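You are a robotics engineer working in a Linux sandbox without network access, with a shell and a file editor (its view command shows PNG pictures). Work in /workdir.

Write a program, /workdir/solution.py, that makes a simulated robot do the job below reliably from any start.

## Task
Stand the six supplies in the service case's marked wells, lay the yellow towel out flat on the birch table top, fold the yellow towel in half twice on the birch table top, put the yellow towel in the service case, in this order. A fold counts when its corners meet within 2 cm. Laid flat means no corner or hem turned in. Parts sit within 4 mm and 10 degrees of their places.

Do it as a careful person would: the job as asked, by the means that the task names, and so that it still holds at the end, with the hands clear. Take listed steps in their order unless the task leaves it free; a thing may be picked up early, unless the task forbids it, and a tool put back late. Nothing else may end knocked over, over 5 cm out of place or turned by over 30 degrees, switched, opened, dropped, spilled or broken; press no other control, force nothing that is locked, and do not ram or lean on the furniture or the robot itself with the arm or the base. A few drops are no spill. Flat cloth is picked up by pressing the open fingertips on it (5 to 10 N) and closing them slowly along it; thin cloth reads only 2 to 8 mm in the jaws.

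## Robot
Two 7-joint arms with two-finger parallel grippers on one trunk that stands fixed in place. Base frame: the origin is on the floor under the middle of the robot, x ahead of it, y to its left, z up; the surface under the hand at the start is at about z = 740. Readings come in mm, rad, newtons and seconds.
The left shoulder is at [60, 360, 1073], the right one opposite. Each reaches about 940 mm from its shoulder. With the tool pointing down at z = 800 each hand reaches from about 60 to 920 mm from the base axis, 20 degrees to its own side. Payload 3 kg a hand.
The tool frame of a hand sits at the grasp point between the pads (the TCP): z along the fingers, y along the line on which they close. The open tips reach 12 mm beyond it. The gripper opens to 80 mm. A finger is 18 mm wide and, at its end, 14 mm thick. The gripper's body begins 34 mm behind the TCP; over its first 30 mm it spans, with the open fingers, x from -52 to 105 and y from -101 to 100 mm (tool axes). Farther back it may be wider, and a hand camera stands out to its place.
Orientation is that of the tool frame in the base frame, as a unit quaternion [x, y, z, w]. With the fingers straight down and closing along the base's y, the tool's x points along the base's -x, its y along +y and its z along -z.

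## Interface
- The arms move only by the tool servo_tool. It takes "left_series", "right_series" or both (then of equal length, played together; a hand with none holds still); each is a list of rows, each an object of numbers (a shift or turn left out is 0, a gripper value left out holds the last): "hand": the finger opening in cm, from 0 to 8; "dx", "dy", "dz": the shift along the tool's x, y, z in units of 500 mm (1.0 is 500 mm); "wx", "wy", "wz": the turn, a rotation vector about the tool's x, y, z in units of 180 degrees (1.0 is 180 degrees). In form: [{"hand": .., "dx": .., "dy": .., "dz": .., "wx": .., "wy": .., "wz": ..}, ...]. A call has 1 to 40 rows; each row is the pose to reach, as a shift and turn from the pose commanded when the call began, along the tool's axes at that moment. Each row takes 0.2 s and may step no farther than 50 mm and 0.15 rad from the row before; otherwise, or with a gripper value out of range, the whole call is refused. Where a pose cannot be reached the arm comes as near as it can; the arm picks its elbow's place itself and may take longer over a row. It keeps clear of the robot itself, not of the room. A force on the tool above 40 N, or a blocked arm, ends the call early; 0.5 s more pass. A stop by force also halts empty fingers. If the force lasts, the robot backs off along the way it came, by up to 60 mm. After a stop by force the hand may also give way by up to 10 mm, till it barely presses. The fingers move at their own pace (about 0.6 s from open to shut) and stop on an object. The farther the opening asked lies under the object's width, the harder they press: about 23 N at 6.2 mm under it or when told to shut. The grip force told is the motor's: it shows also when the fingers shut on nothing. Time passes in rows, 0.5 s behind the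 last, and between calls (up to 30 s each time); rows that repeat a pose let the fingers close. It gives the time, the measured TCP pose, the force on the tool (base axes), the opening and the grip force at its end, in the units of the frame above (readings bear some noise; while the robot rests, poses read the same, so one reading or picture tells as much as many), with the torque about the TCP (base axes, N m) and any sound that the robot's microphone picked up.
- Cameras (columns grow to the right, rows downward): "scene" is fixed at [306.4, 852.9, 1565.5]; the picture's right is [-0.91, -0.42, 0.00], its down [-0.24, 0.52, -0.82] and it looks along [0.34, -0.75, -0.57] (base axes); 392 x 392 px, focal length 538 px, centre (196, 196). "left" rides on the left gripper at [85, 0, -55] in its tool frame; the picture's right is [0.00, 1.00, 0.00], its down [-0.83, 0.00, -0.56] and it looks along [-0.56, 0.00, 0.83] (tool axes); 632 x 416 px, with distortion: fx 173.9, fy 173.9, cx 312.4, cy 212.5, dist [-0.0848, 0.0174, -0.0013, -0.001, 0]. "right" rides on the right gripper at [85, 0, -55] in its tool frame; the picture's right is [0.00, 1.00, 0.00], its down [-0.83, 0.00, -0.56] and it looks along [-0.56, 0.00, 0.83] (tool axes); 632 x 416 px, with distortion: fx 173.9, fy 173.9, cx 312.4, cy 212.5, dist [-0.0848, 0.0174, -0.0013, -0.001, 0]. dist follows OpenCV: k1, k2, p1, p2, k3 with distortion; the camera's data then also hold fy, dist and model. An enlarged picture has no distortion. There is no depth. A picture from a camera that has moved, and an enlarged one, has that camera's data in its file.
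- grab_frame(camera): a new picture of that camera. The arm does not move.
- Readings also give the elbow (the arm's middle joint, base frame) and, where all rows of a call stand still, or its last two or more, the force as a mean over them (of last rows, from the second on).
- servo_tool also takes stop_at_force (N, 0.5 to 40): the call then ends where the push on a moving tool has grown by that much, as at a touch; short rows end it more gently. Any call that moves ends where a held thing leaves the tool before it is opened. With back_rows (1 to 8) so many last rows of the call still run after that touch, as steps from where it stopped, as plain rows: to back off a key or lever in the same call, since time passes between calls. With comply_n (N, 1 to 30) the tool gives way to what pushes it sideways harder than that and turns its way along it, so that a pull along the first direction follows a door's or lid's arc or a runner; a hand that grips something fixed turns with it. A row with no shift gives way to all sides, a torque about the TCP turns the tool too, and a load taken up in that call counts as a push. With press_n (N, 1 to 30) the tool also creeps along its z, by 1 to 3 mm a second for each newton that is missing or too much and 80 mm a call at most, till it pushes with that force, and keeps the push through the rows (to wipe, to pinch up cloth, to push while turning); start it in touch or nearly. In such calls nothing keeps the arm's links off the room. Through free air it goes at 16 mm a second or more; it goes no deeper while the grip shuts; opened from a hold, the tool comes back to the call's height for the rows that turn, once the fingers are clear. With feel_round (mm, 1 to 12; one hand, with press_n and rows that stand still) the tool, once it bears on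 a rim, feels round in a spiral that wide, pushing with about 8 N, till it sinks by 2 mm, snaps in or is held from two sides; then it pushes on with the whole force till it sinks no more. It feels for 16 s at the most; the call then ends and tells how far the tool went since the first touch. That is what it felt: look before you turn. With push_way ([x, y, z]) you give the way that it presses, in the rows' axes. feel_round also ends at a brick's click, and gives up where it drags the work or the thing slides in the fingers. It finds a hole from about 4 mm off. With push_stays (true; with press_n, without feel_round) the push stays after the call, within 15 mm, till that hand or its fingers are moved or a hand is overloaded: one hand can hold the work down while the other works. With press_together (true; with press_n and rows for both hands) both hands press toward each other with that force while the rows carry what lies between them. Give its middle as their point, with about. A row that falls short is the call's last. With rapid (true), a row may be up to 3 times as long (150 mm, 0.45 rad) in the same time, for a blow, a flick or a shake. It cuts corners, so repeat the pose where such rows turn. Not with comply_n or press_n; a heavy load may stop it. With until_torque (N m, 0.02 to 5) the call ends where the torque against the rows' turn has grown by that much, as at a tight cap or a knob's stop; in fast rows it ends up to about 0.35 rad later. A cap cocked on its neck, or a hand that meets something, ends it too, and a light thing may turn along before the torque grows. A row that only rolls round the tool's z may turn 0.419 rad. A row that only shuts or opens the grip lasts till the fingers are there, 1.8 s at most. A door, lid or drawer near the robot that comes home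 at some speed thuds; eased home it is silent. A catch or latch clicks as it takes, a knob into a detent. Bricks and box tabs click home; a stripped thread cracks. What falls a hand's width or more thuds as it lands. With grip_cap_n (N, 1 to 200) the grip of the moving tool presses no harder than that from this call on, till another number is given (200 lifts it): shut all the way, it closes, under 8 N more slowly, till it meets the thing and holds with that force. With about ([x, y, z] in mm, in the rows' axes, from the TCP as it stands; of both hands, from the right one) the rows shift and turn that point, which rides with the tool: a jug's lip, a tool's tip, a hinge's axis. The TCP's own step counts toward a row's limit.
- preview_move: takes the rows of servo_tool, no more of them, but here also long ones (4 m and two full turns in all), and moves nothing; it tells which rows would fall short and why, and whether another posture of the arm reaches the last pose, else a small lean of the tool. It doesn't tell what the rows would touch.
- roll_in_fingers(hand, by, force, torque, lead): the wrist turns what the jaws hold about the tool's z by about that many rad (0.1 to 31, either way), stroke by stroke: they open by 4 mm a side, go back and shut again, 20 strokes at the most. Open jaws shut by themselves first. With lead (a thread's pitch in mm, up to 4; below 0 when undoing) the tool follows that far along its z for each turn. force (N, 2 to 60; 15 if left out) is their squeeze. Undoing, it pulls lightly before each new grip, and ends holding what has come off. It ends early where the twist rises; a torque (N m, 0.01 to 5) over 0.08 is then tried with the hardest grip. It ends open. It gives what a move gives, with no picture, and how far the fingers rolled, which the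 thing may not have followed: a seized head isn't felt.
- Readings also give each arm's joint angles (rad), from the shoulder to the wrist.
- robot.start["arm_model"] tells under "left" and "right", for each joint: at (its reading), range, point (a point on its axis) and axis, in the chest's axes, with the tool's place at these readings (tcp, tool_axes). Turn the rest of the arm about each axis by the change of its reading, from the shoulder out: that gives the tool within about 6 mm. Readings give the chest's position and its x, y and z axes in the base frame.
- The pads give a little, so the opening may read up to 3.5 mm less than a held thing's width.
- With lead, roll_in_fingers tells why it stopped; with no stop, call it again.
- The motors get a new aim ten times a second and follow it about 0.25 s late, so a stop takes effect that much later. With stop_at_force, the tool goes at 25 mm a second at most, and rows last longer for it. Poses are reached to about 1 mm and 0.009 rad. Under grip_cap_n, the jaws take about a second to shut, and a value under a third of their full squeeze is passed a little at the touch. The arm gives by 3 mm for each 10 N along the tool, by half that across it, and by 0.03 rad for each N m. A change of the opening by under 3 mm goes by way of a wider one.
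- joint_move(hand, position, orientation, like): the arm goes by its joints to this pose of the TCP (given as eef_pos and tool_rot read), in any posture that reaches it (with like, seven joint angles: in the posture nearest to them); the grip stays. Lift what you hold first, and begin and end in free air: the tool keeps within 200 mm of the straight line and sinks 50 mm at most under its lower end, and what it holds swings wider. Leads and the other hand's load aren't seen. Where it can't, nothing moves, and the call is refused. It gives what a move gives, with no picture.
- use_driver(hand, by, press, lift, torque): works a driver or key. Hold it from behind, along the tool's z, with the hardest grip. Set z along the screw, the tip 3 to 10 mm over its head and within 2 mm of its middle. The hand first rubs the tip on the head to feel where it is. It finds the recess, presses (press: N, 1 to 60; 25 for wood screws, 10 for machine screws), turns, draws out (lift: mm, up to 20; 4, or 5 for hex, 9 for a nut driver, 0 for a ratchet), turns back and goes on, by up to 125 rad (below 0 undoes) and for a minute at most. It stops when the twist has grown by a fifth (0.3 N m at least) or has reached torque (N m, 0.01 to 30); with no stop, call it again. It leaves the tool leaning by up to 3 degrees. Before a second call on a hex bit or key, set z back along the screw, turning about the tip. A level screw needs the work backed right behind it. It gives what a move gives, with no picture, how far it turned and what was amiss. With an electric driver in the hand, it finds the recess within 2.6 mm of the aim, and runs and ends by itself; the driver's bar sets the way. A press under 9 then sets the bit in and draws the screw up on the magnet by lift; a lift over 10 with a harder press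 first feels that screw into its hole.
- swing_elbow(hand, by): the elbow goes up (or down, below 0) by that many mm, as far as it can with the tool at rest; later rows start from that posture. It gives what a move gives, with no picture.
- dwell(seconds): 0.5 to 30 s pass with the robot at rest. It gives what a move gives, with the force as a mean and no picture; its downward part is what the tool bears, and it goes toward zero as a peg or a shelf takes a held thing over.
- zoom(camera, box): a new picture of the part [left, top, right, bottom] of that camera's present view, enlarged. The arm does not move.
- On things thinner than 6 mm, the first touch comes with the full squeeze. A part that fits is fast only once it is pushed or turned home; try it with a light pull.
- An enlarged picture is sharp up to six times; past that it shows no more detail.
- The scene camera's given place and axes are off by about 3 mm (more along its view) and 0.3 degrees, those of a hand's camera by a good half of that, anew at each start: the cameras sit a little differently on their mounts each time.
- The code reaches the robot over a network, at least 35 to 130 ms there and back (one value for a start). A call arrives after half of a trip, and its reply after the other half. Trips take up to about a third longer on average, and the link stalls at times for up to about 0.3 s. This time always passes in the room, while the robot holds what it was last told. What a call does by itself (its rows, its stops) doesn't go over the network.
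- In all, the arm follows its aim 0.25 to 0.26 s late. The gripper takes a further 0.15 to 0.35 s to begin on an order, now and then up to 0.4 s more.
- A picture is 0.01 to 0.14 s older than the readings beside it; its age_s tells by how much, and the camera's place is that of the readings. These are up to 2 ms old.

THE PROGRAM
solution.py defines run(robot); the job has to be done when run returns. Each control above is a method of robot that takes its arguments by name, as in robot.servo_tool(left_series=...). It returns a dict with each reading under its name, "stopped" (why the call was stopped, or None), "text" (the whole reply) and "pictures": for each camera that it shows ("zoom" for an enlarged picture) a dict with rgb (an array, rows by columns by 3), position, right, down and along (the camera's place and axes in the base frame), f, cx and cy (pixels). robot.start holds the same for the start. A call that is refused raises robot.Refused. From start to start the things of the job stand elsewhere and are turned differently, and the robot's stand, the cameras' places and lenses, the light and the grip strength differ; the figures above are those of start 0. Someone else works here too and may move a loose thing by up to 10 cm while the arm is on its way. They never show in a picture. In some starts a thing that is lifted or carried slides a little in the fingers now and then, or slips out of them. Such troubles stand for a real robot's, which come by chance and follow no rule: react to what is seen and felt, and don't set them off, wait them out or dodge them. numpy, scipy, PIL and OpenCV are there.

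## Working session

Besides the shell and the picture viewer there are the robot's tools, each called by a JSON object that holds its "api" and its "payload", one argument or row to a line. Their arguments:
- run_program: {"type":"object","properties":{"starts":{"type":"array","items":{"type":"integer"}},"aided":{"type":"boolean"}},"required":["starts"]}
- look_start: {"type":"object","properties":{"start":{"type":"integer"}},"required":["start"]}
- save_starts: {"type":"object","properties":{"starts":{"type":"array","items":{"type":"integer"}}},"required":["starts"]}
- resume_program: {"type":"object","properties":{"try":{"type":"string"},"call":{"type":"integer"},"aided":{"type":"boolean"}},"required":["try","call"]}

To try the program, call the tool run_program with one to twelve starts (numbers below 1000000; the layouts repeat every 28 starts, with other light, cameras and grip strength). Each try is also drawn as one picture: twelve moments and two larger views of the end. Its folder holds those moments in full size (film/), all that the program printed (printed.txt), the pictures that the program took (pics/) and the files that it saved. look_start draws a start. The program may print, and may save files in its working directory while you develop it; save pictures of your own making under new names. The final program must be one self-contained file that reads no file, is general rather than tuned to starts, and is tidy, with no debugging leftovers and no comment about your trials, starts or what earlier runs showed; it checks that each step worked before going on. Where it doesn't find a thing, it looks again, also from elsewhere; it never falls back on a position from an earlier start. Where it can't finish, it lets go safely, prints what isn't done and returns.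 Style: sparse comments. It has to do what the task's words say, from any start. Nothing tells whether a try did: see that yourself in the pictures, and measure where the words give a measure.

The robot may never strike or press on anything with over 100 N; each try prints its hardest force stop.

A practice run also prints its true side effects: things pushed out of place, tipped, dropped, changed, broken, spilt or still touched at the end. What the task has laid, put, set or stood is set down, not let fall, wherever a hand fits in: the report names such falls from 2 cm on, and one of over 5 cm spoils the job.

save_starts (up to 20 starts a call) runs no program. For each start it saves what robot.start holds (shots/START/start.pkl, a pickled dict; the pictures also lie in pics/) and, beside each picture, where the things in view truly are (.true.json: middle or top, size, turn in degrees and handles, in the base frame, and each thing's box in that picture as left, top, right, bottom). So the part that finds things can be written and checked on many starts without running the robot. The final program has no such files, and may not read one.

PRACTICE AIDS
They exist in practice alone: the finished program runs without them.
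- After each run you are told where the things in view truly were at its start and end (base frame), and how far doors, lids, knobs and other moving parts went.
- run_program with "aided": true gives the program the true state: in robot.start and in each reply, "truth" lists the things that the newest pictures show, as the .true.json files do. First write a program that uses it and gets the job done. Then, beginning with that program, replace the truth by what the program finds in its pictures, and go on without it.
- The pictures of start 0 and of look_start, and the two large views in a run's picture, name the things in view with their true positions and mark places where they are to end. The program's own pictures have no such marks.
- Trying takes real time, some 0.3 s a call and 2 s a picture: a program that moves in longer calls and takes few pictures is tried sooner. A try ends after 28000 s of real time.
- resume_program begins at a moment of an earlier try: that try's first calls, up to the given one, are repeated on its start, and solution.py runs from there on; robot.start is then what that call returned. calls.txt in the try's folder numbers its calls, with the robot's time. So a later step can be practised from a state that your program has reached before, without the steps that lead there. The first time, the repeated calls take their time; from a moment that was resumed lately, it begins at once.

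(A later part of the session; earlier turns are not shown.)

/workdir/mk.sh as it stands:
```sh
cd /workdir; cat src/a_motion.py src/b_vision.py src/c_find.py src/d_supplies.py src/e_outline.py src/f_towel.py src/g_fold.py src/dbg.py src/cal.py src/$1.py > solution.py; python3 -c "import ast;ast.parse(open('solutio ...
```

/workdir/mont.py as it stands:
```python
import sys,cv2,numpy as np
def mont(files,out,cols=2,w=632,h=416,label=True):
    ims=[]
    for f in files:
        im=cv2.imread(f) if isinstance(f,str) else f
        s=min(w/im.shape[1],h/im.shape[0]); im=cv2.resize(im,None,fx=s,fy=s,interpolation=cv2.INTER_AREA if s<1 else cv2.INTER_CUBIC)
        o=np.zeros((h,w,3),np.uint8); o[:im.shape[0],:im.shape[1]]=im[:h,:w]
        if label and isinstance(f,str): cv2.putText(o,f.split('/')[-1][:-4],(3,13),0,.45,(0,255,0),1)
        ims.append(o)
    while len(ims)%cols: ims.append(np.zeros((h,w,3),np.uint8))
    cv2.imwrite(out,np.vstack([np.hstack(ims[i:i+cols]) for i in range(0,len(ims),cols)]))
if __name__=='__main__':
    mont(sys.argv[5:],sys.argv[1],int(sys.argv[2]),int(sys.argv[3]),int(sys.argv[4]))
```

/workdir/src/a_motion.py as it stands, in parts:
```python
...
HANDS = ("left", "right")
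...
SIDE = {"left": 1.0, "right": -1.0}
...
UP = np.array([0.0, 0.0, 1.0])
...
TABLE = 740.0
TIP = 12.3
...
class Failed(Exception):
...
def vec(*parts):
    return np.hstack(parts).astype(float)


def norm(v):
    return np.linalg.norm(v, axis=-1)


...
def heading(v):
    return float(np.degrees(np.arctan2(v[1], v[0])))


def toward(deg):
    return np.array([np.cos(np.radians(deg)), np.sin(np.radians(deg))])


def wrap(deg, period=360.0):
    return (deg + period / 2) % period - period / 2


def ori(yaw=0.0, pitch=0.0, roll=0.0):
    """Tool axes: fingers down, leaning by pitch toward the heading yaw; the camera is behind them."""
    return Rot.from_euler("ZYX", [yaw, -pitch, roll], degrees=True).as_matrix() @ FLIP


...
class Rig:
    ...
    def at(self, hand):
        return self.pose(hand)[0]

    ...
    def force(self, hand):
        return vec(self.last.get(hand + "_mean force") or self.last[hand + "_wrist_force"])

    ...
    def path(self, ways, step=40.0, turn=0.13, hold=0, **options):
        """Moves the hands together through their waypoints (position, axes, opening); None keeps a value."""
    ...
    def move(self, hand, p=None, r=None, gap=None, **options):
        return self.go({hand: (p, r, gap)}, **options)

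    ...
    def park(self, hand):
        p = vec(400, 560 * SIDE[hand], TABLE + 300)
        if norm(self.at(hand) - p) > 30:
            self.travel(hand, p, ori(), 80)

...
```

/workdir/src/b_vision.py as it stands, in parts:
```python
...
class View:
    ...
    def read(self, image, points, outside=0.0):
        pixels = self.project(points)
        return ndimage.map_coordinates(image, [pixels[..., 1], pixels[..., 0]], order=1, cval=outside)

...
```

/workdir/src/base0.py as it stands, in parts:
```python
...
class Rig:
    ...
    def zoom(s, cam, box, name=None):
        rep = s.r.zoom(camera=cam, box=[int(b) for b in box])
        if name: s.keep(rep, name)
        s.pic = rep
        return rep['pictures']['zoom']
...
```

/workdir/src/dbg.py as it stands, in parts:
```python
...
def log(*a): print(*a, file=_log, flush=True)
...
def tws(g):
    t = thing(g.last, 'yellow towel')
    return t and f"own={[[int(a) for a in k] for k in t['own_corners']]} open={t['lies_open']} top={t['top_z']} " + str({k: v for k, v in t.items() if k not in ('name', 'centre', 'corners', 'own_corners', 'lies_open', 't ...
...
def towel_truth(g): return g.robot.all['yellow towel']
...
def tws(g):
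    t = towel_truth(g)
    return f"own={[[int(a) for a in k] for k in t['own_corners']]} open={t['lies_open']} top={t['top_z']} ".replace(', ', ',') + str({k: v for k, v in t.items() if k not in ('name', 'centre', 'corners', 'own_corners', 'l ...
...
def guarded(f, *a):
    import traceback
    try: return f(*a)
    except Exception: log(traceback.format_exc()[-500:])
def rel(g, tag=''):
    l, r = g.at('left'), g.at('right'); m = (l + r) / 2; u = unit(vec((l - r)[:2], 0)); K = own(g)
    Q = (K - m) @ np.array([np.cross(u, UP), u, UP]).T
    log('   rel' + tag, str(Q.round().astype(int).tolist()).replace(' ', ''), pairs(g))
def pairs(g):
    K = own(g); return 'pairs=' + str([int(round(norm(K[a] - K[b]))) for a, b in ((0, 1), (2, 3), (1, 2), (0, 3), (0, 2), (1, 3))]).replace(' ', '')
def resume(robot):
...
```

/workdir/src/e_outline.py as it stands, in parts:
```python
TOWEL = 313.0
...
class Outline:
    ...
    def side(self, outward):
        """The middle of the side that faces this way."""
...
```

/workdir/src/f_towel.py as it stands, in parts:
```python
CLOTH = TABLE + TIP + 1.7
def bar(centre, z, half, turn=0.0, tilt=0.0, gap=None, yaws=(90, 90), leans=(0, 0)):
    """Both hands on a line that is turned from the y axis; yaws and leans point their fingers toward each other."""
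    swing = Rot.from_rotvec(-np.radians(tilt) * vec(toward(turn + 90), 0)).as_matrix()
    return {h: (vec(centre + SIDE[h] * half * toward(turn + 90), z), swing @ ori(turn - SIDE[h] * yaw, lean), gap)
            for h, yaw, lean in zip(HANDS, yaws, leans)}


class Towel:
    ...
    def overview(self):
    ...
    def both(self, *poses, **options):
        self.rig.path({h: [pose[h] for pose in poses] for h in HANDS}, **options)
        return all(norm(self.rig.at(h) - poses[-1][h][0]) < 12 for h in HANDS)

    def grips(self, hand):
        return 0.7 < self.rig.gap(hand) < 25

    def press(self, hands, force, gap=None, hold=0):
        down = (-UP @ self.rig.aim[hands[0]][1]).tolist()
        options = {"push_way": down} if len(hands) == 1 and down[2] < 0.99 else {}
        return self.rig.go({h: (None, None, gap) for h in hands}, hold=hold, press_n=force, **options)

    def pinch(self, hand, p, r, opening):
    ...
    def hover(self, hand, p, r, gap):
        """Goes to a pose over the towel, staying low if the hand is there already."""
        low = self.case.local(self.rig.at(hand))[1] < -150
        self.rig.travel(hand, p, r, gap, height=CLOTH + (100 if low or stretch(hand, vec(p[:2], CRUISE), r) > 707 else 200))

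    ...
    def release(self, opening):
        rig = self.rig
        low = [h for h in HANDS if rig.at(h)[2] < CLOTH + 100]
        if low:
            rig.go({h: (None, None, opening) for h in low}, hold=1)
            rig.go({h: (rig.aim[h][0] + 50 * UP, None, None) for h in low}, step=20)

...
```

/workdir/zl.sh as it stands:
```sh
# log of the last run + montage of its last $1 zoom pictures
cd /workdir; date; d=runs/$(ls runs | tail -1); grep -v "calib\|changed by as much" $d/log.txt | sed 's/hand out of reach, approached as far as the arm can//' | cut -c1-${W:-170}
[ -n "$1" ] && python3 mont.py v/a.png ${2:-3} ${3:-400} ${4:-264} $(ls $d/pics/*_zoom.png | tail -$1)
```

View /workdir/v/a.png

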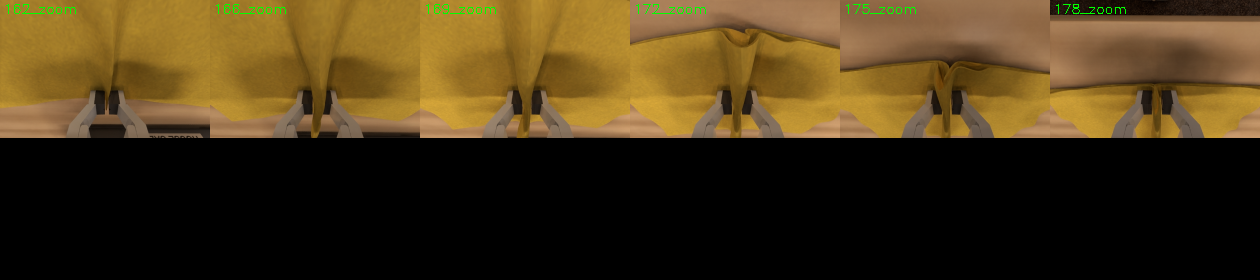

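```bash
cd /workdir
cat > src/g_fold.py <<'EOF'
class Folder(Towel):
    def straddle(self, poses):
        """Brings the open hands down to their poses, one after the other."""
        for hand in HANDS[::-1]:
            p, r, gap = poses[hand]
            if norm(self.rig.at(hand) - p) > 70:
                self.hover(hand, p + 60 * UP + 25 * r[:, 0], r, gap)
                self.rig.move(hand, p + 45 * UP, r, gap)
            self.rig.move(hand, p, r, gap, step=20)

    def holds(self):
        return all(self.grips(h) for h in HANDS)

    def span(self):
        left, right = self.rig.aim["left"][0], self.rig.aim["right"][0]
        return (left + right)[:2] / 2, norm(left - right) / 2, wrap(heading(left - right) - 90)

    def comb(self, end, lean):
        """Lifts the ridge and draws the hanging halves in over the table's edge, so that their hems trail."""
        centre, half, turn = self.span()
        edge, y = self.case(-375, 0)[0], min(self.case(0, 10)[1], 0)

        def pose(x, z, tilt=0):
            return bar(vec(edge + x, y), CLOTH + z, half, 0, tilt, leans=(lean, lean))

        log(' grip', [self.rig.gap(h) for h in HANDS]); rel(self.rig)
        self.both(bar(centre, CLOTH + 190, half, turn, leans=(lean, lean)), step=20)
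        self.both(bar(vec(edge + 150, centre[1]), CLOTH + 190, half, leans=(lean, lean)), pose(150, 190), pose(-36, 180, -28),
                  step=25, hold=5); rel(self.rig, ' hang')
        if not self.both(pose(-36, 76, -28), pose(74, 36, -15), pose(end, 6), step=12):
            raise Failed('out of reach')
        rel(self.rig, ' land')
        self.where = vec(edge + end - 55, y)
        return pose(end, 6)

    def halve(self, outline):
        sides = {h: outline.side(vec(0, SIDE[h])) for h in HANDS}
        self.straddle({h: (vec(s.tip + 16 * s.inward, CLOTH + 6), ori(heading(s.inward)), 48) for h, s in sides.items()})
        for _ in range(3):
            self.press(HANDS, 6, 48, hold=5)
            if not self.press(HANDS, 6, 0):
                break
        rest = self.comb(195, 0)
        self.both(*[{h: (p + by, r, 30) for h, (p, r, _) in rest.items()} for by in ((0, 0, 0), (0, 0, 0), (42, 0, 3), (42, 0, 60))], step=10)
        return True

    def quarter(self, outline):
        """Pinches up the spine, where the layers are one, and nips the ridge along to the hems."""
        rig, spine, hems = self.rig, outline.side(vec(1, 0)).tip, outline.side(vec(-1, 0)).tip
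        line, width = heading(spine - hems), norm(spine - hems)
        r = ori(line)
        nips = [vec(spine - inset * toward(line), CLOTH + 2.5) for inset in np.linspace(9, width - 12, 6)]
        rig.park("left")
        self.hover("right", nips[0] + 50 * UP, r, 48)
        if not self.pinch("right", nips[0], r, 48):
            return False
        rig.path({"right": [(p, r, gap) for a, b in zip(nips, nips[1:])
                            for p, gap in ((a + 3 * UP, 44), (a + 3 * UP, 44), (b + 3 * UP, 44), (b, 44), (b, 44), (b, 10), (b, 10), (b, 10), (b, 10))]}, step=15)
        self.straddle(bar((spine + hems) / 2 + 2 * toward(line), CLOTH + 3, max(width / 2 - 10, 66), line - 90, gap=40, leans=(7, 7)))
        rig.go({h: (None, None, 0) for h in HANDS})
        self.rest = self.comb(170, 7)
        self.release(24)
        return True

    def pack(self):
        self.straddle({h: (p + 2 * UP, r, 50) for h, (p, r, _) in self.rest.items()})
        self.rig.go({h: (None, None, 0) for h in HANDS})
        log(' grip', [self.rig.gap(h) for h in HANDS]); rel(self.rig)
        centre, half, turn = self.span()

        def pose(x, z, tilt):
            return bar(self.case(x, -46), CLOTH + z, half, 0, tilt, leans=(2, 12))

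        self.both(bar(centre, CLOTH + 215, half, turn, leans=(7, 7)), step=20)
        self.both(pose(-200, 215, 10), pose(135, 215, 30), step=20, hold=5); rel(self.rig, ' hang')
        self.both(pose(135, 155, 30), pose(90, 125, 30), pose(20, 70, 25), pose(-40, 32, 15), pose(-62, 14, 12), step=12); rel(self.rig, ' land')
        self.release(20)
        self.where = self.case(0, -43)
        return True


EOF
cat > src/e12.py <<'EOF'
def run(robot):
    robot, g, e, case = resume(robot)
    T = Folder(g, e, case)
    def go():
        T.where = vec(towel_truth(g)['centre'][:2])
        o = T.overview()
        if o.area > 0.7 * TOWEL ** 2:
            T.halve(o)
            o = T.overview(); log(pairs(g))
        T.quarter(o)
        o = T.overview(); log(pairs(g))
    guarded(go)
EOF
sh mk.sh e12
```

```text
(no output)
```

{"api": "resume_program", "payload": {
  "try": "057_start4",
  "call": 116,
  "aided": true
}}

```text
start 4: the program ran to its end; ended at 340 s after 30 calls; force stops 0; side effects: none; picture: runs/062_start4/film.png
truly, at the start (base frame, mm): air duster can middle [796.0, -143.0, 789.0], turned 12.0 degrees; screen cleaner bottle middle [811.0, 134.0, 781.0], turned -53.0 degrees; foam swab tube middle [826.0, 222.0, 782.0], turned -25.0 degrees; thermal paste jar middle [760.0, 75.0, 763.0], turned -78.0 degrees; fan oil bottle middle [777.0, 15.0, 773.0], turned 127.0 degrees; solder coil tube middle [784.0, -43.0, 776.0], turned 68.0 degrees; yellow towel middle [615.0, -237.0, 760.0], its own corners [[726.0, -203.0, 745.0], [685.0, -253.0, 741.0], [579.0, -325.0, 741.0], [537.0, -125.0, 759.0]], 25% lying open; birch table top top [661.0, 15.0, 740.0], turned 90.0 degrees; service case top [621.0, 47.0, 747.0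], turned 90.0 degrees; service case middle [621.0, 90.0, 756.0], turned -90.0 degrees; tube shield middle [739.0, 305.0, 771.0], turned -90.0 degrees; fuse cap middle [683.0, 305.0, 753.0], turned -90.0 degrees; amplifier knob middle [627.0, 305.0, 749.0], turned -110.0 degrees; amplifier knob middle [571.0, 305.0, 749.0], turned -65.0 degrees; tube shield middle [795.0, 305.0, 771.0], turned -90.0 degrees; amplifier knob middle [627.0, 365.0, 749.0], turned -30.0 degrees
truly, at the end (base frame, mm): air duster can middle [796.0, -143.0, 789.0], turned 12.0 degrees; screen cleaner bottle middle [811.0, 134.0, 781.0], turned -53.0 degrees; foam swab tube middle [826.0, 222.0, 782.0], turned -25.0 degrees; thermal paste jar middle [760.0, 75.0, 763.0], turned -78.0 degrees; fan oil bottle middle [777.0, 15.0, 773.0], turned 127.0 degrees; solder coil tube middle [784.0, -43.0, 776.0], turned 68.0 degrees; yellow towel middle [381.0, -3.0, 744.0], its own corners [[303.0, -76.0, 746.0], [306.0, -74.0, 745.0], [309.0, -79.0, 741.0], [307.0, -73.0, 755.0]], 26% lying open; birch table top top [661.0, 15.0, 740.0], turned 90.0 degrees; service case top [621.0, 47.0, 747.0], turned 90.0 degrees; tube amplifier chassis middle [641.0, 565.0, 799.0], turned -90.0 degrees; service case middle [621.0, 90.0, 756.0], turned -90.0 degrees; amplifier knob middle [571.0, 365.0, 749.0], turned -130.0 degrees; amplifier knob middle [627.0, 365.0, 749.0], turned -30.0 degrees; preamp tube middle [649.0, 777.0, 782.0], turned -10.0 degrees; amplifier knob middle [571.0, 305.0, 749.0], turned -65.0 degrees; power tube middle [703.0, 777.0, 796.0], turned -125.0 degrees
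```

```bash
cd /workdir && sh zl.sh 1 1 632 416
```

```text
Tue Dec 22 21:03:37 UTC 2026
view[7] t=267.1 area=0.499 own=[[301,162,741],[300,-152,741],[301,-160,749],[303,156,748]] open=0.5 top=751.0 
 pinch right [ 0. -0.  0.] [443.   2. 755.] 3.7
 grip [3.3, 4.6]
   rel [[-112,-75,-16],[110,-75,-16],[112,-77,-10],[-109,-72,-8]] pairs=[222,221,7,9,224,219]
   rel hang [[-23,-78,-122],[-21,-74,-120],[7,-75,-123],[-38,-73,-114]] pairs=[5,46,28,18,30,18]
   rel land [[-112,-76,-15],[-108,-75,-16],[-106,-79,-19],[-110,-73,-5]] pairs=[4,16,5,11,8,11]
view[30] t=339.4 area=0.258 own=[[303,-76,746],[306,-74,745],[309,-79,741],[307,-73,755]] open=0.26 top=755.0 
pairs=[4,15,7,10,8,10]
```

View /workdir/v/a.png

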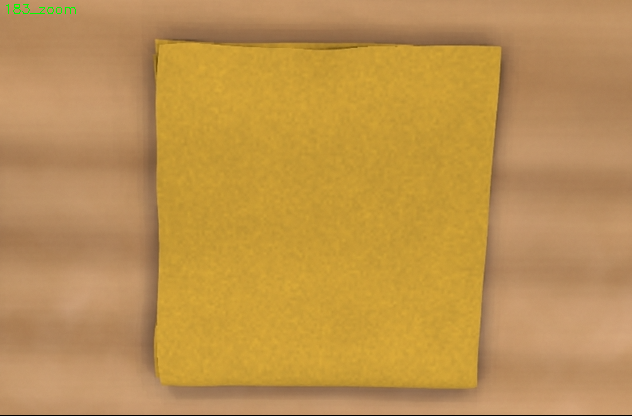

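```bash
cd /workdir
grep -c . runs/062_start4/calls.txt
cat > src/e15.py <<'EOF'
def run(robot):
    robot, g, e, case = resume(robot)
    T = Folder(g, e, case)
    def show(tag):
        log(tag, tws(g), [g.gap(h) for h in HANDS], g.force('left').round(), g.force('right').round())
        robot.zoom(camera='right', box=[202, 200, 422, 345])
    def go():
        T.where = vec(towel_truth(g)['centre'][:2])
        o = T.overview(); s = o.side(vec(1, 0)); log(s)
        turn = wrap(heading(s.inward) - 180)
        def pose(d, z, tilt, gap):
            return bar(s.tip + (d + gap / 2) * s.inward, TABLE + TIP + 2 + z - (gap / 2 + 14) * np.sin(np.radians(tilt)), 66, turn, tilt, gap, leans=(7, 7))
        T.straddle(pose(-7, 0, -7, 70)); show('down')
        for d, z in ((8, 0), (26, 18), (48, 34), (66, 40)):
            T.both(pose(d, z, -7, 70), step=6); show(d)
        T.both(pose(76, 7, 0, 50), step=6); show('low')
        T.both(pose(76, 7, 0, 30), pose(76, 7, 0, 10), pose(80, 7, 0, 0), step=6, hold=3); show('shut')
        g.go({h: (g.aim[h][0] + 170 * UP, None, None) for h in HANDS}, step=15, hold=5); rel(g, ' hang')
    guarded(go)
EOF
sh mk.sh e15
```

```text
146
```

{"api": "resume_program", "payload": {
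  "try": "062_start4",
  "call": 146,
  "aided": true
}}

```text
start 4: the program ran to its end; ended at 372 s after 29 calls; force stops 0; side effects: none; picture: runs/063_start4/film.png
truly, at the start (base frame, mm): air duster can middle [796.0, -143.0, 789.0], turned 12.0 degrees; screen cleaner bottle middle [811.0, 134.0, 781.0], turned -53.0 degrees; foam swab tube middle [826.0, 222.0, 782.0], turned -25.0 degrees; thermal paste jar middle [760.0, 75.0, 763.0], turned -78.0 degrees; fan oil bottle middle [777.0, 15.0, 773.0], turned 127.0 degrees; solder coil tube middle [784.0, -43.0, 776.0], turned 68.0 degrees; yellow towel middle [615.0, -237.0, 760.0], its own corners [[726.0, -203.0, 745.0], [685.0, -253.0, 741.0], [579.0, -325.0, 741.0], [537.0, -125.0, 759.0]], 25% lying open; birch table top top [661.0, 15.0, 740.0], turned 90.0 degrees; service case top [621.0, 47.0, 747.0], turned 90.0 degrees; service case middle [621.0, 90.0, 756.0], turned -90.0 degrees; tube shield middle [739.0, 305.0, 771.0], turned -90.0 degrees; fuse cap middle [683.0, 305.0, 753.0], turned -90.0 degrees; amplifier knob middle [627.0, 305.0, 749.0], turned -110.0 degrees; amplifier knob middle [571.0, 305.0, 749.0], turned -65.0 degrees; tube shield middle [795.0, 305.0, 771.0], turned -90.0 degrees; amplifier knob middle [627.0, 365.0, 749.0], turned -30.0 degrees
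truly, at the end (base frame, mm): air duster can middle [796.0, -143.0, 789.0], turned 12.0 degrees; screen cleaner bottle middle [811.0, 134.0, 781.0], turned -53.0 degrees; foam swab tube middle [826.0, 222.0, 782.0], turned -25.0 degrees; thermal paste jar middle [760.0, 75.0, 763.0], turned -78.0 degrees; fan oil bottle middle [777.0, 15.0, 773.0], turned 127.0 degrees; solder coil tube middle [784.0, -43.0, 776.0], turned 68.0 degrees; yellow towel middle [382.0, -4.0, 744.0], its own corners [[303.0, -76.0, 747.0], [306.0, -74.0, 745.0], [309.0, -79.0, 741.0], [308.0, -73.0, 754.0]], 26% lying open; birch table top top [661.0, 15.0, 740.0], turned 90.0 degrees; service case top [621.0, 47.0, 747.0], turned 90.0 degrees; service case middle [621.0, 90.0, 756.0], turned -90.0 degrees; amplifier knob middle [571.0, 305.0, 749.0], turned -65.0 degrees; amplifier knob middle [627.0, 305.0, 749.0], turned -110.0 degrees; amplifier knob middle [571.0, 365.0, 749.0], turned -130.0 degrees; fuse cap middle [683.0, 305.0, 753.0], turned -90.0 degrees; amplifier knob middle [627.0, 365.0, 749.0], turned -30.0 degrees
```

```bash
cd /workdir && sh zl.sh 7 4 300 198
```

```text
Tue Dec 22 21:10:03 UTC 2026
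view[7] t=342.4 area=0.258 own=[[303,-76,746],[306,-74,745],[309,-79,741],[307,-73,755]] open=0.26 top=755.0 
Hold(tip=array([465.73595884,  -2.73850872]), inward=array([-0.99991563,  0.0129894 ]), worth=np.float64(159.92582135324784))
down own=[[303,-76,746],[306,-74,745],[309,-79,741],[307,-73,755]] open=0.26 top=755.0  [69.9, 69.8] [-0. -0.  0.] [-0.  1. -0.]
8 own=[[303,-76,746],[306,-74,744],[309,-79,741],[307,-73,755]] open=0.25 top=763.0  [69.9, 69.8] [ 0. -0. -0.] [-0. -0.  1.]
26 own=[[303,-76,746],[306,-74,744],[308,-79,741],[306,-73,754]] open=0.22 top=778.0  [69.9, 69.8] [ 1. -0.  0.] [ 0. -1.  1.]
48 own=[[303,-76,746],[306,-74,744],[308,-79,741],[306,-73,754]] open=0.21 top=783.0  [69.9, 69.8] [-1.  1.  0.] [ 0. -0.  0.]
66 own=[[303,-76,747],[306,-74,745],[309,-79,741],[308,-73,755]] open=0.26 top=756.0  [69.9, 69.8] [-1. -0.  0.] [-1. -0.  0.]
low own=[[303,-76,746],[306,-74,744],[309,-79,741],[308,-73,751]] open=0.26 top=756.0  [49.9, 49.8] [ 1. -0.  0.] [ 0.  0. -0.]
shut own=[[303,-76,747],[306,-74,745],[309,-79,741],[308,-73,754]] open=0.26 top=756.0  [0.1, 0.1] [-0.  0. -0.] [-0.  0.  0.]
   rel hang [[-82,-75,-184],[-79,-73,-186],[-76,-78,-190],[-77,-72,-177]] pairs=[4,14,7,9,9,9]
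```

View /workdir/v/a.png

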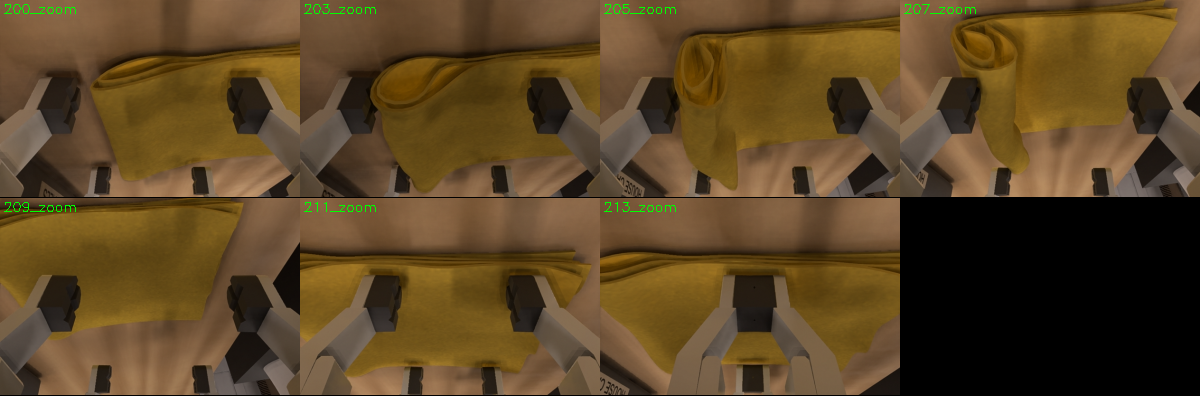

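```bash
cd /workdir && python3 - <<'EOF'
s=open('src/g_fold.py').read()
a=s.index("    def pack(self):"); b=s.index("        log(' grip', [self.rig.gap(h) for h in HANDS]); rel(self.rig)\n        centre")
s=s[:a]+'''    def pack(self, outline):
        """The far fingers roll the last fold up into a loop; held by that, the towel is trailed into the bay."""
        spine = outline.side(vec(1, 0))

        def roll(inset, z, tilt, gap):
            z += TABLE + TIP + 2 - (gap / 2 + 14) * np.sin(np.radians(tilt))
            return bar(spine.tip + (inset + gap / 2) * spine.inward, z, 66, heading(-spine.inward), tilt, gap, leans=(7, 7))

        self.straddle(roll(-7, 0, -7, 70))
        self.both(roll(15, 2, -7, 70), roll(36, 7, -4, 60), step=6); self.rig.robot.zoom(camera='right', box=[202, 200, 422, 345])
        self.both(*[roll(38, 8, 0, gap) for gap in range(50, -1, -5)], step=6, hold=3); self.rig.robot.zoom(camera='right', box=[202, 200, 422, 345])
'''+s[b:]
s=s.replace("rel(self.rig, ' land')\n        self.release(20)","rel(self.rig, ' land'); self.rig.robot.zoom(camera='right', box=[102, 100, 522, 380])\n        self.release(20)")
open('src/g_fold.py','w').write(s)
s=open('src/e12.py').read()
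s=s.replace("        T.quarter(o)\n        o = T.overview(); log(pairs(g))\n","        if o.area > 0.37 * TOWEL ** 2:\n            T.quarter(o)\n            o = T.overview(); log(pairs(g))\n        T.pack(o)\n        o = T.overview(); log(pairs(g))\n")
open('src/e12.py','w').write(s)
EOF
sh mk.sh e12
```

```text
(no output)
```

{"api": "resume_program", "payload": {
  "try": "062_start4",
  "call": 146,
  "aided": true
}}

```text
start 4: the program ran to its end; ended at 393 s after 29 calls; force stops 0; side effects: none; picture: runs/064_start4/film.png
truly, at the start (base frame, mm): air duster can middle [796.0, -143.0, 789.0], turned 12.0 degrees; screen cleaner bottle middle [811.0, 134.0, 781.0], turned -53.0 degrees; foam swab tube middle [826.0, 222.0, 782.0], turned -25.0 degrees; thermal paste jar middle [760.0, 75.0, 763.0], turned -78.0 degrees; fan oil bottle middle [777.0, 15.0, 773.0], turned 127.0 degrees; solder coil tube middle [784.0, -43.0, 776.0], turned 68.0 degrees; yellow towel middle [615.0, -237.0, 760.0], its own corners [[726.0, -203.0, 745.0], [685.0, -253.0, 741.0], [579.0, -325.0, 741.0], [537.0, -125.0, 759.0]], 25% lying open; birch table top top [661.0, 15.0, 740.0], turned 90.0 degrees; service case top [621.0, 47.0, 747.0], turned 90.0 degrees; service case middle [621.0, 90.0, 756.0], turned -90.0 degrees; tube shield middle [739.0, 305.0, 771.0], turned -90.0 degrees; fuse cap middle [683.0, 305.0, 753.0], turned -90.0 degrees; amplifier knob middle [627.0, 305.0, 749.0], turned -110.0 degrees; amplifier knob middle [571.0, 305.0, 749.0], turned -65.0 degrees; tube shield middle [795.0, 305.0, 771.0], turned -90.0 degrees; amplifier knob middle [627.0, 365.0, 749.0], turned -30.0 degrees
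truly, at the end (base frame, mm): air duster can middle [796.0, -143.0, 789.0], turned 12.0 degrees; screen cleaner bottle middle [811.0, 134.0, 781.0], turned -53.0 degrees; foam swab tube middle [826.0, 222.0, 782.0], turned -25.0 degrees; thermal paste jar middle [760.0, 75.0, 763.0], turned -78.0 degrees; fan oil bottle middle [777.0, 15.0, 773.0], turned 127.0 degrees; solder coil tube middle [784.0, -43.0, 776.0], turned 68.0 degrees; yellow towel middle [614.0, 44.0, 751.0], its own corners [[687.0, -17.0, 749.0], [698.0, -34.0, 748.0], [707.0, -31.0, 753.0], [666.0, -26.0, 748.0]], 28% lying open; birch table top top [661.0, 15.0, 740.0], turned 90.0 degrees; service case top [621.0, 47.0, 747.0], turned 90.0 degrees; service case middle [621.0, 90.0, 756.0], turned -90.0 degrees; tube amplifier chassis middle [641.0, 565.0, 799.0], turned -90.0 degrees; amplifier knob middle [571.0, 365.0, 749.0], turned -130.0 degrees; service kit leaflet middle [959.0, 90.0, 873.0], turned -89.0 degrees; amplifier knob middle [627.0, 365.0, 749.0], turned -30.0 degrees; preamp tube middle [649.0, 777.0, 782.0], turned -10.0 degrees; amplifier knob middle [571.0, 305.0, 749.0], turned -65.0 degrees
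```

```bash
cd /workdir && sh zl.sh 5 3 400 264
```

```text
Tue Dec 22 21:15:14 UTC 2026
view[7] t=342.4 area=0.258 own=[[303,-76,746],[306,-74,745],[309,-79,741],[307,-73,755]] open=0.26 top=755.0 
 grip [4.5, 13.8]
   rel [[-130,-62,-13],[-133,-72,-11],[-133,-76,-21],[-114,-67,-9]] pairs=[11,24,11,17,16,20]
   rel hang [[8,-61,-146],[3,-73,-149],[29,-73,-155],[-4,-68,-126]] pairs=[13,44,27,24,26,25]
   rel land [[129,-60,-19],[140,-78,-20],[148,-74,-15],[107,-70,-20]] pairs=[21,41,10,24,24,34]
view[29] t=393.1 area=0.293 own=[[687,-17,749],[698,-34,748],[707,-31,753],[666,-26,748]] open=0.28 top=766.0 
pairs=[20,42,11,23,25,33]
```

View /workdir/v/a.png

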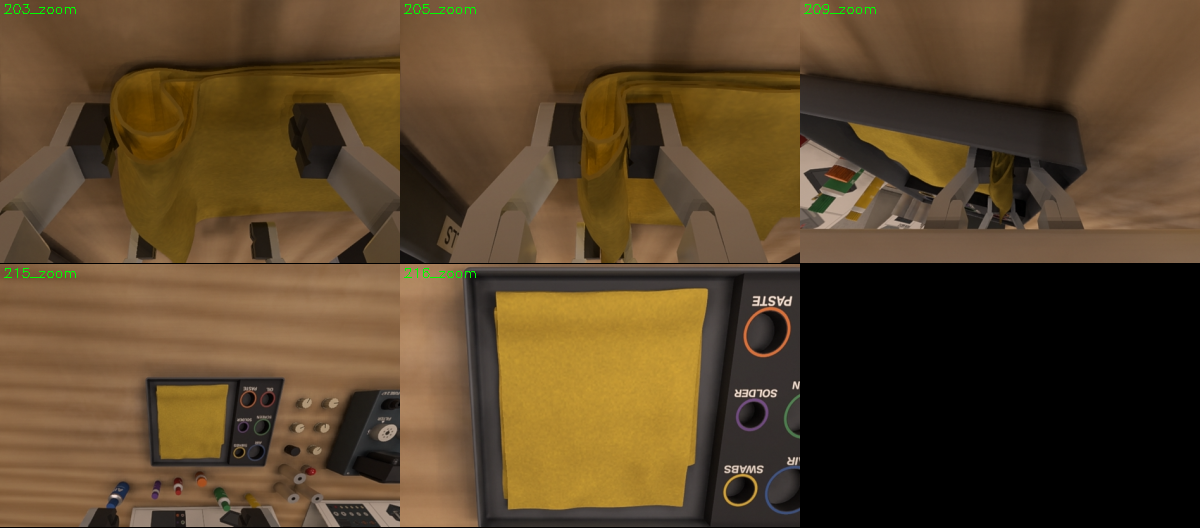

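```bash
cd /workdir && cat mk.sh && wc -l src/*.py && cat src/a_motion.py
```

```text
cd /workdir; cat src/a_motion.py src/b_vision.py src/c_find.py src/d_supplies.py src/e_outline.py src/f_towel.py src/g_fold.py src/dbg.py src/cal.py src/$1.py > solution.py; python3 -c "import ast;ast.parse(open('solution.py').read())"
  211 src/a_motion.py
  127 src/b_vision.py
   74 src/base0.py
  156 src/c_find.py
    1 src/cal.py
  300 src/d_supplies.py
   90 src/dbg.py
   10 src/e0.py
   35 src/e1.py
    6 src/e10.py
    5 src/e11.py
   15 src/e12.py
   19 src/e13.py
   21 src/e14.py
   19 src/e15.py
   26 src/e2.py
   36 src/e3.py
   19 src/e4.py
   13 src/e5.py
   34 src/e6.py
   16 src/e7.py
   14 src/e8.py
   20 src/e9.py
   75 src/e_outline.py
  227 src/f_towel.py
   89 src/g_fold.py
 1658 total
"""Packs the service case: six supplies into their wells, then the towel, spread out and folded twice."""
import itertools
from collections import namedtuple

import cv2
import numpy as np
from scipy import ndimage, optimize
from scipy.spatial.transform import Rotation as Rot

HANDS = ("left", "right")
OTHER = {"left": "right", "right": "left"}
SIDE = {"left": 1.0, "right": -1.0}
SHOULDER = {h: np.array([60.0, 360.0 * SIDE[h], 1073.0]) for h in HANDS}
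UP = np.array([0.0, 0.0, 1.0])
FLIP = np.diag([-1.0, 1.0, -1.0])
TABLE = 740.0
TIP = 12.3
CRUISE = TABLE + 215


class Failed(Exception):
    pass


def vec(*parts):
    return np.hstack(parts).astype(float)


def norm(v):
    return np.linalg.norm(v, axis=-1)


def unit(v):
    v = np.asarray(v, float)
    return v / np.maximum(norm(v), 1e-9)[..., None]


def heading(v):
    return float(np.degrees(np.arctan2(v[1], v[0])))


def toward(deg):
    return np.array([np.cos(np.radians(deg)), np.sin(np.radians(deg))])


def wrap(deg, period=360.0):
    return (deg + period / 2) % period - period / 2


def ori(yaw=0.0, pitch=0.0, roll=0.0):
    """Tool axes: fingers down, leaning by pitch toward the heading yaw; the camera is behind them."""
    return Rot.from_euler("ZYX", [yaw, -pitch, roll], degrees=True).as_matrix() @ FLIP


def angles(r):
    return Rot.from_matrix(r @ FLIP).as_euler("ZYX", degrees=True) * [1, -1, 1]


def wrist_turn(hand, p, yaw):
    """The last joint's angle for a hand at p; it works from about -200 to 110 degrees."""
    return wrap(SIDE[hand] * (yaw - heading(p[:2] - SHOULDER[hand][:2])) + 45) - 45


def stretch(hand, p, r):
    """Distance from shoulder to wrist; the straight arm measures 719 mm."""
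    flange = p - 207 * r[:, 2] - SHOULDER[hand]
    return norm(flange - 88 * unit(flange - (flange @ r[:, 2]) * r[:, 2]))


def in_reach(hand, p, r):
    near = norm(p[:2] - SHOULDER[hand][:2])
    return near > 270 and 215 < stretch(hand, p, r) < 707 and -198 < wrist_turn(hand, p, angles(r)[0]) < 108


def turn_between(a, b):
    return Rot.from_matrix(a.T @ b).as_rotvec()


def blend(a, b, t):
    return a[0] + t * (b[0] - a[0]), a[1] @ Rot.from_rotvec(t * turn_between(a[1], b[1])).as_matrix()


class Rig:
    """Moves to poses given in the base frame, on top of the robot's relative rows."""

    def __init__(self, robot):
        self.robot = robot
        self.last = robot.start
        self.aim = {h: self.pose(h) for h in HANDS}

    def pose(self, hand):
        return vec(self.last[hand + "_eef_pos"]), Rot.from_quat(self.last[hand + "_tool_rot"]).as_matrix()

    def at(self, hand):
        return self.pose(hand)[0]

    def gap(self, hand):
        return self.last[hand + "_finger_gap"]

    def joints(self, hand):
        return vec(self.last[hand + "_joint angles"])

    def force(self, hand):
        return vec(self.last.get(hand + "_mean force") or self.last[hand + "_wrist_force"])

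    def rows(self, hand, track):
        p0, r0 = self.aim[hand]
        rows = []
        for p, r, gap in track:
            step = vec(r0.T @ (p - p0) / 500, turn_between(r0, r) / np.pi)
            rows.append(dict(zip(("dx", "dy", "dz", "wx", "wy", "wz"), map(float, step))))
            if gap is not None:
                rows[-1]["hand"] = float(np.clip(gap / 10, 0, 8))
        return rows

    def play(self, tracks, **options):
        """Runs lists of (position, axes, opening); returns why they stopped early, or None."""
        count = max(len(t) for t in tracks.values())
        for first in range(0, count, 40):
            part = {h: t[first:first + 40] for h, t in tracks.items()}
            self.last = self.robot.servo_tool(**{h + "_series": self.rows(h, t) for h, t in part.items()}, **options)
            stopped = self.last["stopped"]
            for hand, track in part.items():
                self.follow(hand, track[-1][:2], bool(stopped) or "press_n" in options or "comply_n" in options)
            if stopped:
                return stopped
            if any(norm(self.aim[h][0] - t[-1][0]) > 9 or norm(turn_between(self.aim[h][1], t[-1][1])) > 0.019
                   for h, t in part.items()):
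                break
        return None

    def follow(self, hand, aim, lost):
        p, r = self.pose(hand)
        p = p - 0.25 * UP * self.force(hand)[2] * (abs(self.force(hand)[2]) > 2.5)
        off, twist = norm(p - aim[0]), norm(turn_between(aim[1], r))
        shift = 1.0 if lost or off > 3 else 0.25
        self.aim[hand] = (aim[0] + shift * (p - aim[0]), blend(aim, (p, r), 1.0 if twist > 0.02 else 0.2)[1])

    def path(self, ways, step=40.0, turn=0.13, hold=0, **options):
        """Moves the hands together through their waypoints (position, axes, opening); None keeps a value."""
        now = {h: self.aim[h] for h in ways}
        tracks = {h: [] for h in ways}
        for k in range(max(len(w) for w in ways.values())):
            goals = {}
            for hand, way in ways.items():
                p, r, gap = way[min(k, len(way) - 1)]
                goals[hand] = (now[hand][0] if p is None else vec(p), now[hand][1] if r is None else r, gap)
            count = int(np.ceil(max(max(norm(g[0] - now[h][0]) / step, norm(turn_between(now[h][1], g[1])) / turn, 1)
                                    for h, g in goals.items())))
            for hand, goal in goals.items():
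                tracks[hand] += [(*blend(now[hand], goal, (i + 1) / count), goal[2]) for i in range(count)]
                now[hand] = goal[:2]
        return self.play({h: t + t[-1:] * hold for h, t in tracks.items()}, **options)

    def go(self, goals, **options):
        return self.path({h: [g] for h, g in goals.items()}, **options)

    def move(self, hand, p=None, r=None, gap=None, **options):
        return self.go({hand: (p, r, gap)}, **options)

    def shift(self, hand, by, **options):
        return self.move(hand, self.aim[hand][0] + by, **options)

    def settle(self, hand, p, r):
        """Takes out what is left of the pose error."""
        for _ in range(3):
            if norm(self.at(hand) - p) < 0.4 and norm(turn_between(self.pose(hand)[1], r)) < 0.006:
                break
            self.aim[hand] = self.pose(hand)
            self.move(hand, p, r)

    def arc(self, hand, p, r, gap=None, height=CRUISE):
        """Waypoints that rise, swing about the shoulder with the wrist turning the way it can, and end above p."""
        def polar(q, axes):
            reach, (yaw, pitch, roll) = q[:2] - SHOULDER[hand][:2], angles(axes)
            return vec(norm(reach), heading(reach), max(q[2], height), wrist_turn(hand, q, yaw), pitch, roll)

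        way = []
        for far, bearing, z, turn, pitch, roll in np.linspace(polar(*self.aim[hand]), polar(vec(p), r), 4):
            q = vec(SHOULDER[hand][:2] + far * toward(bearing), z)
            way.append((q, ori(bearing + SIDE[hand] * turn, pitch, roll), gap if way else None))
        return way

    def travel(self, hand, p, r, gap=None, height=CRUISE, **options):
        way = self.arc(hand, p, r, gap, height)
        stopped = self.path({hand: way}, **options)
        if not stopped and (norm(self.at(hand) - way[-1][0]) > 8 or abs(self.joints(hand)[[2, 4]]).max() > 1.6):
            self.untangle(hand, *way[-1][:2])
        if not stopped and norm(self.aim[hand][0] - p) > 2:
            stopped = self.move(hand, p, r, gap, **options)
        return stopped

    def untangle(self, hand, p, r):
        """Goes to a pose by the joints, into the plain elbow-up posture."""
        like = [-SIDE[hand] * np.radians(heading(p - SHOULDER[hand])), 0.3, 0, 1.7, 0, 1.1,
                np.radians(wrist_turn(hand, p, angles(r)[0]))]
        try:
            self.last = self.robot.joint_move(hand=hand, position=p.tolist(), like=[float(a) for a in like],
                                              orientation=Rot.from_matrix(r).as_quat().tolist())
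        except self.robot.Refused:
            return
        self.aim[hand] = self.pose(hand)

    def park(self, hand):
        p = vec(400, 560 * SIDE[hand], TABLE + 300)
        if norm(self.at(hand) - p) > 30:
            self.travel(hand, p, ori(), 80)

    def wait(self, seconds):
        self.last = self.robot.dwell(seconds=seconds)
```

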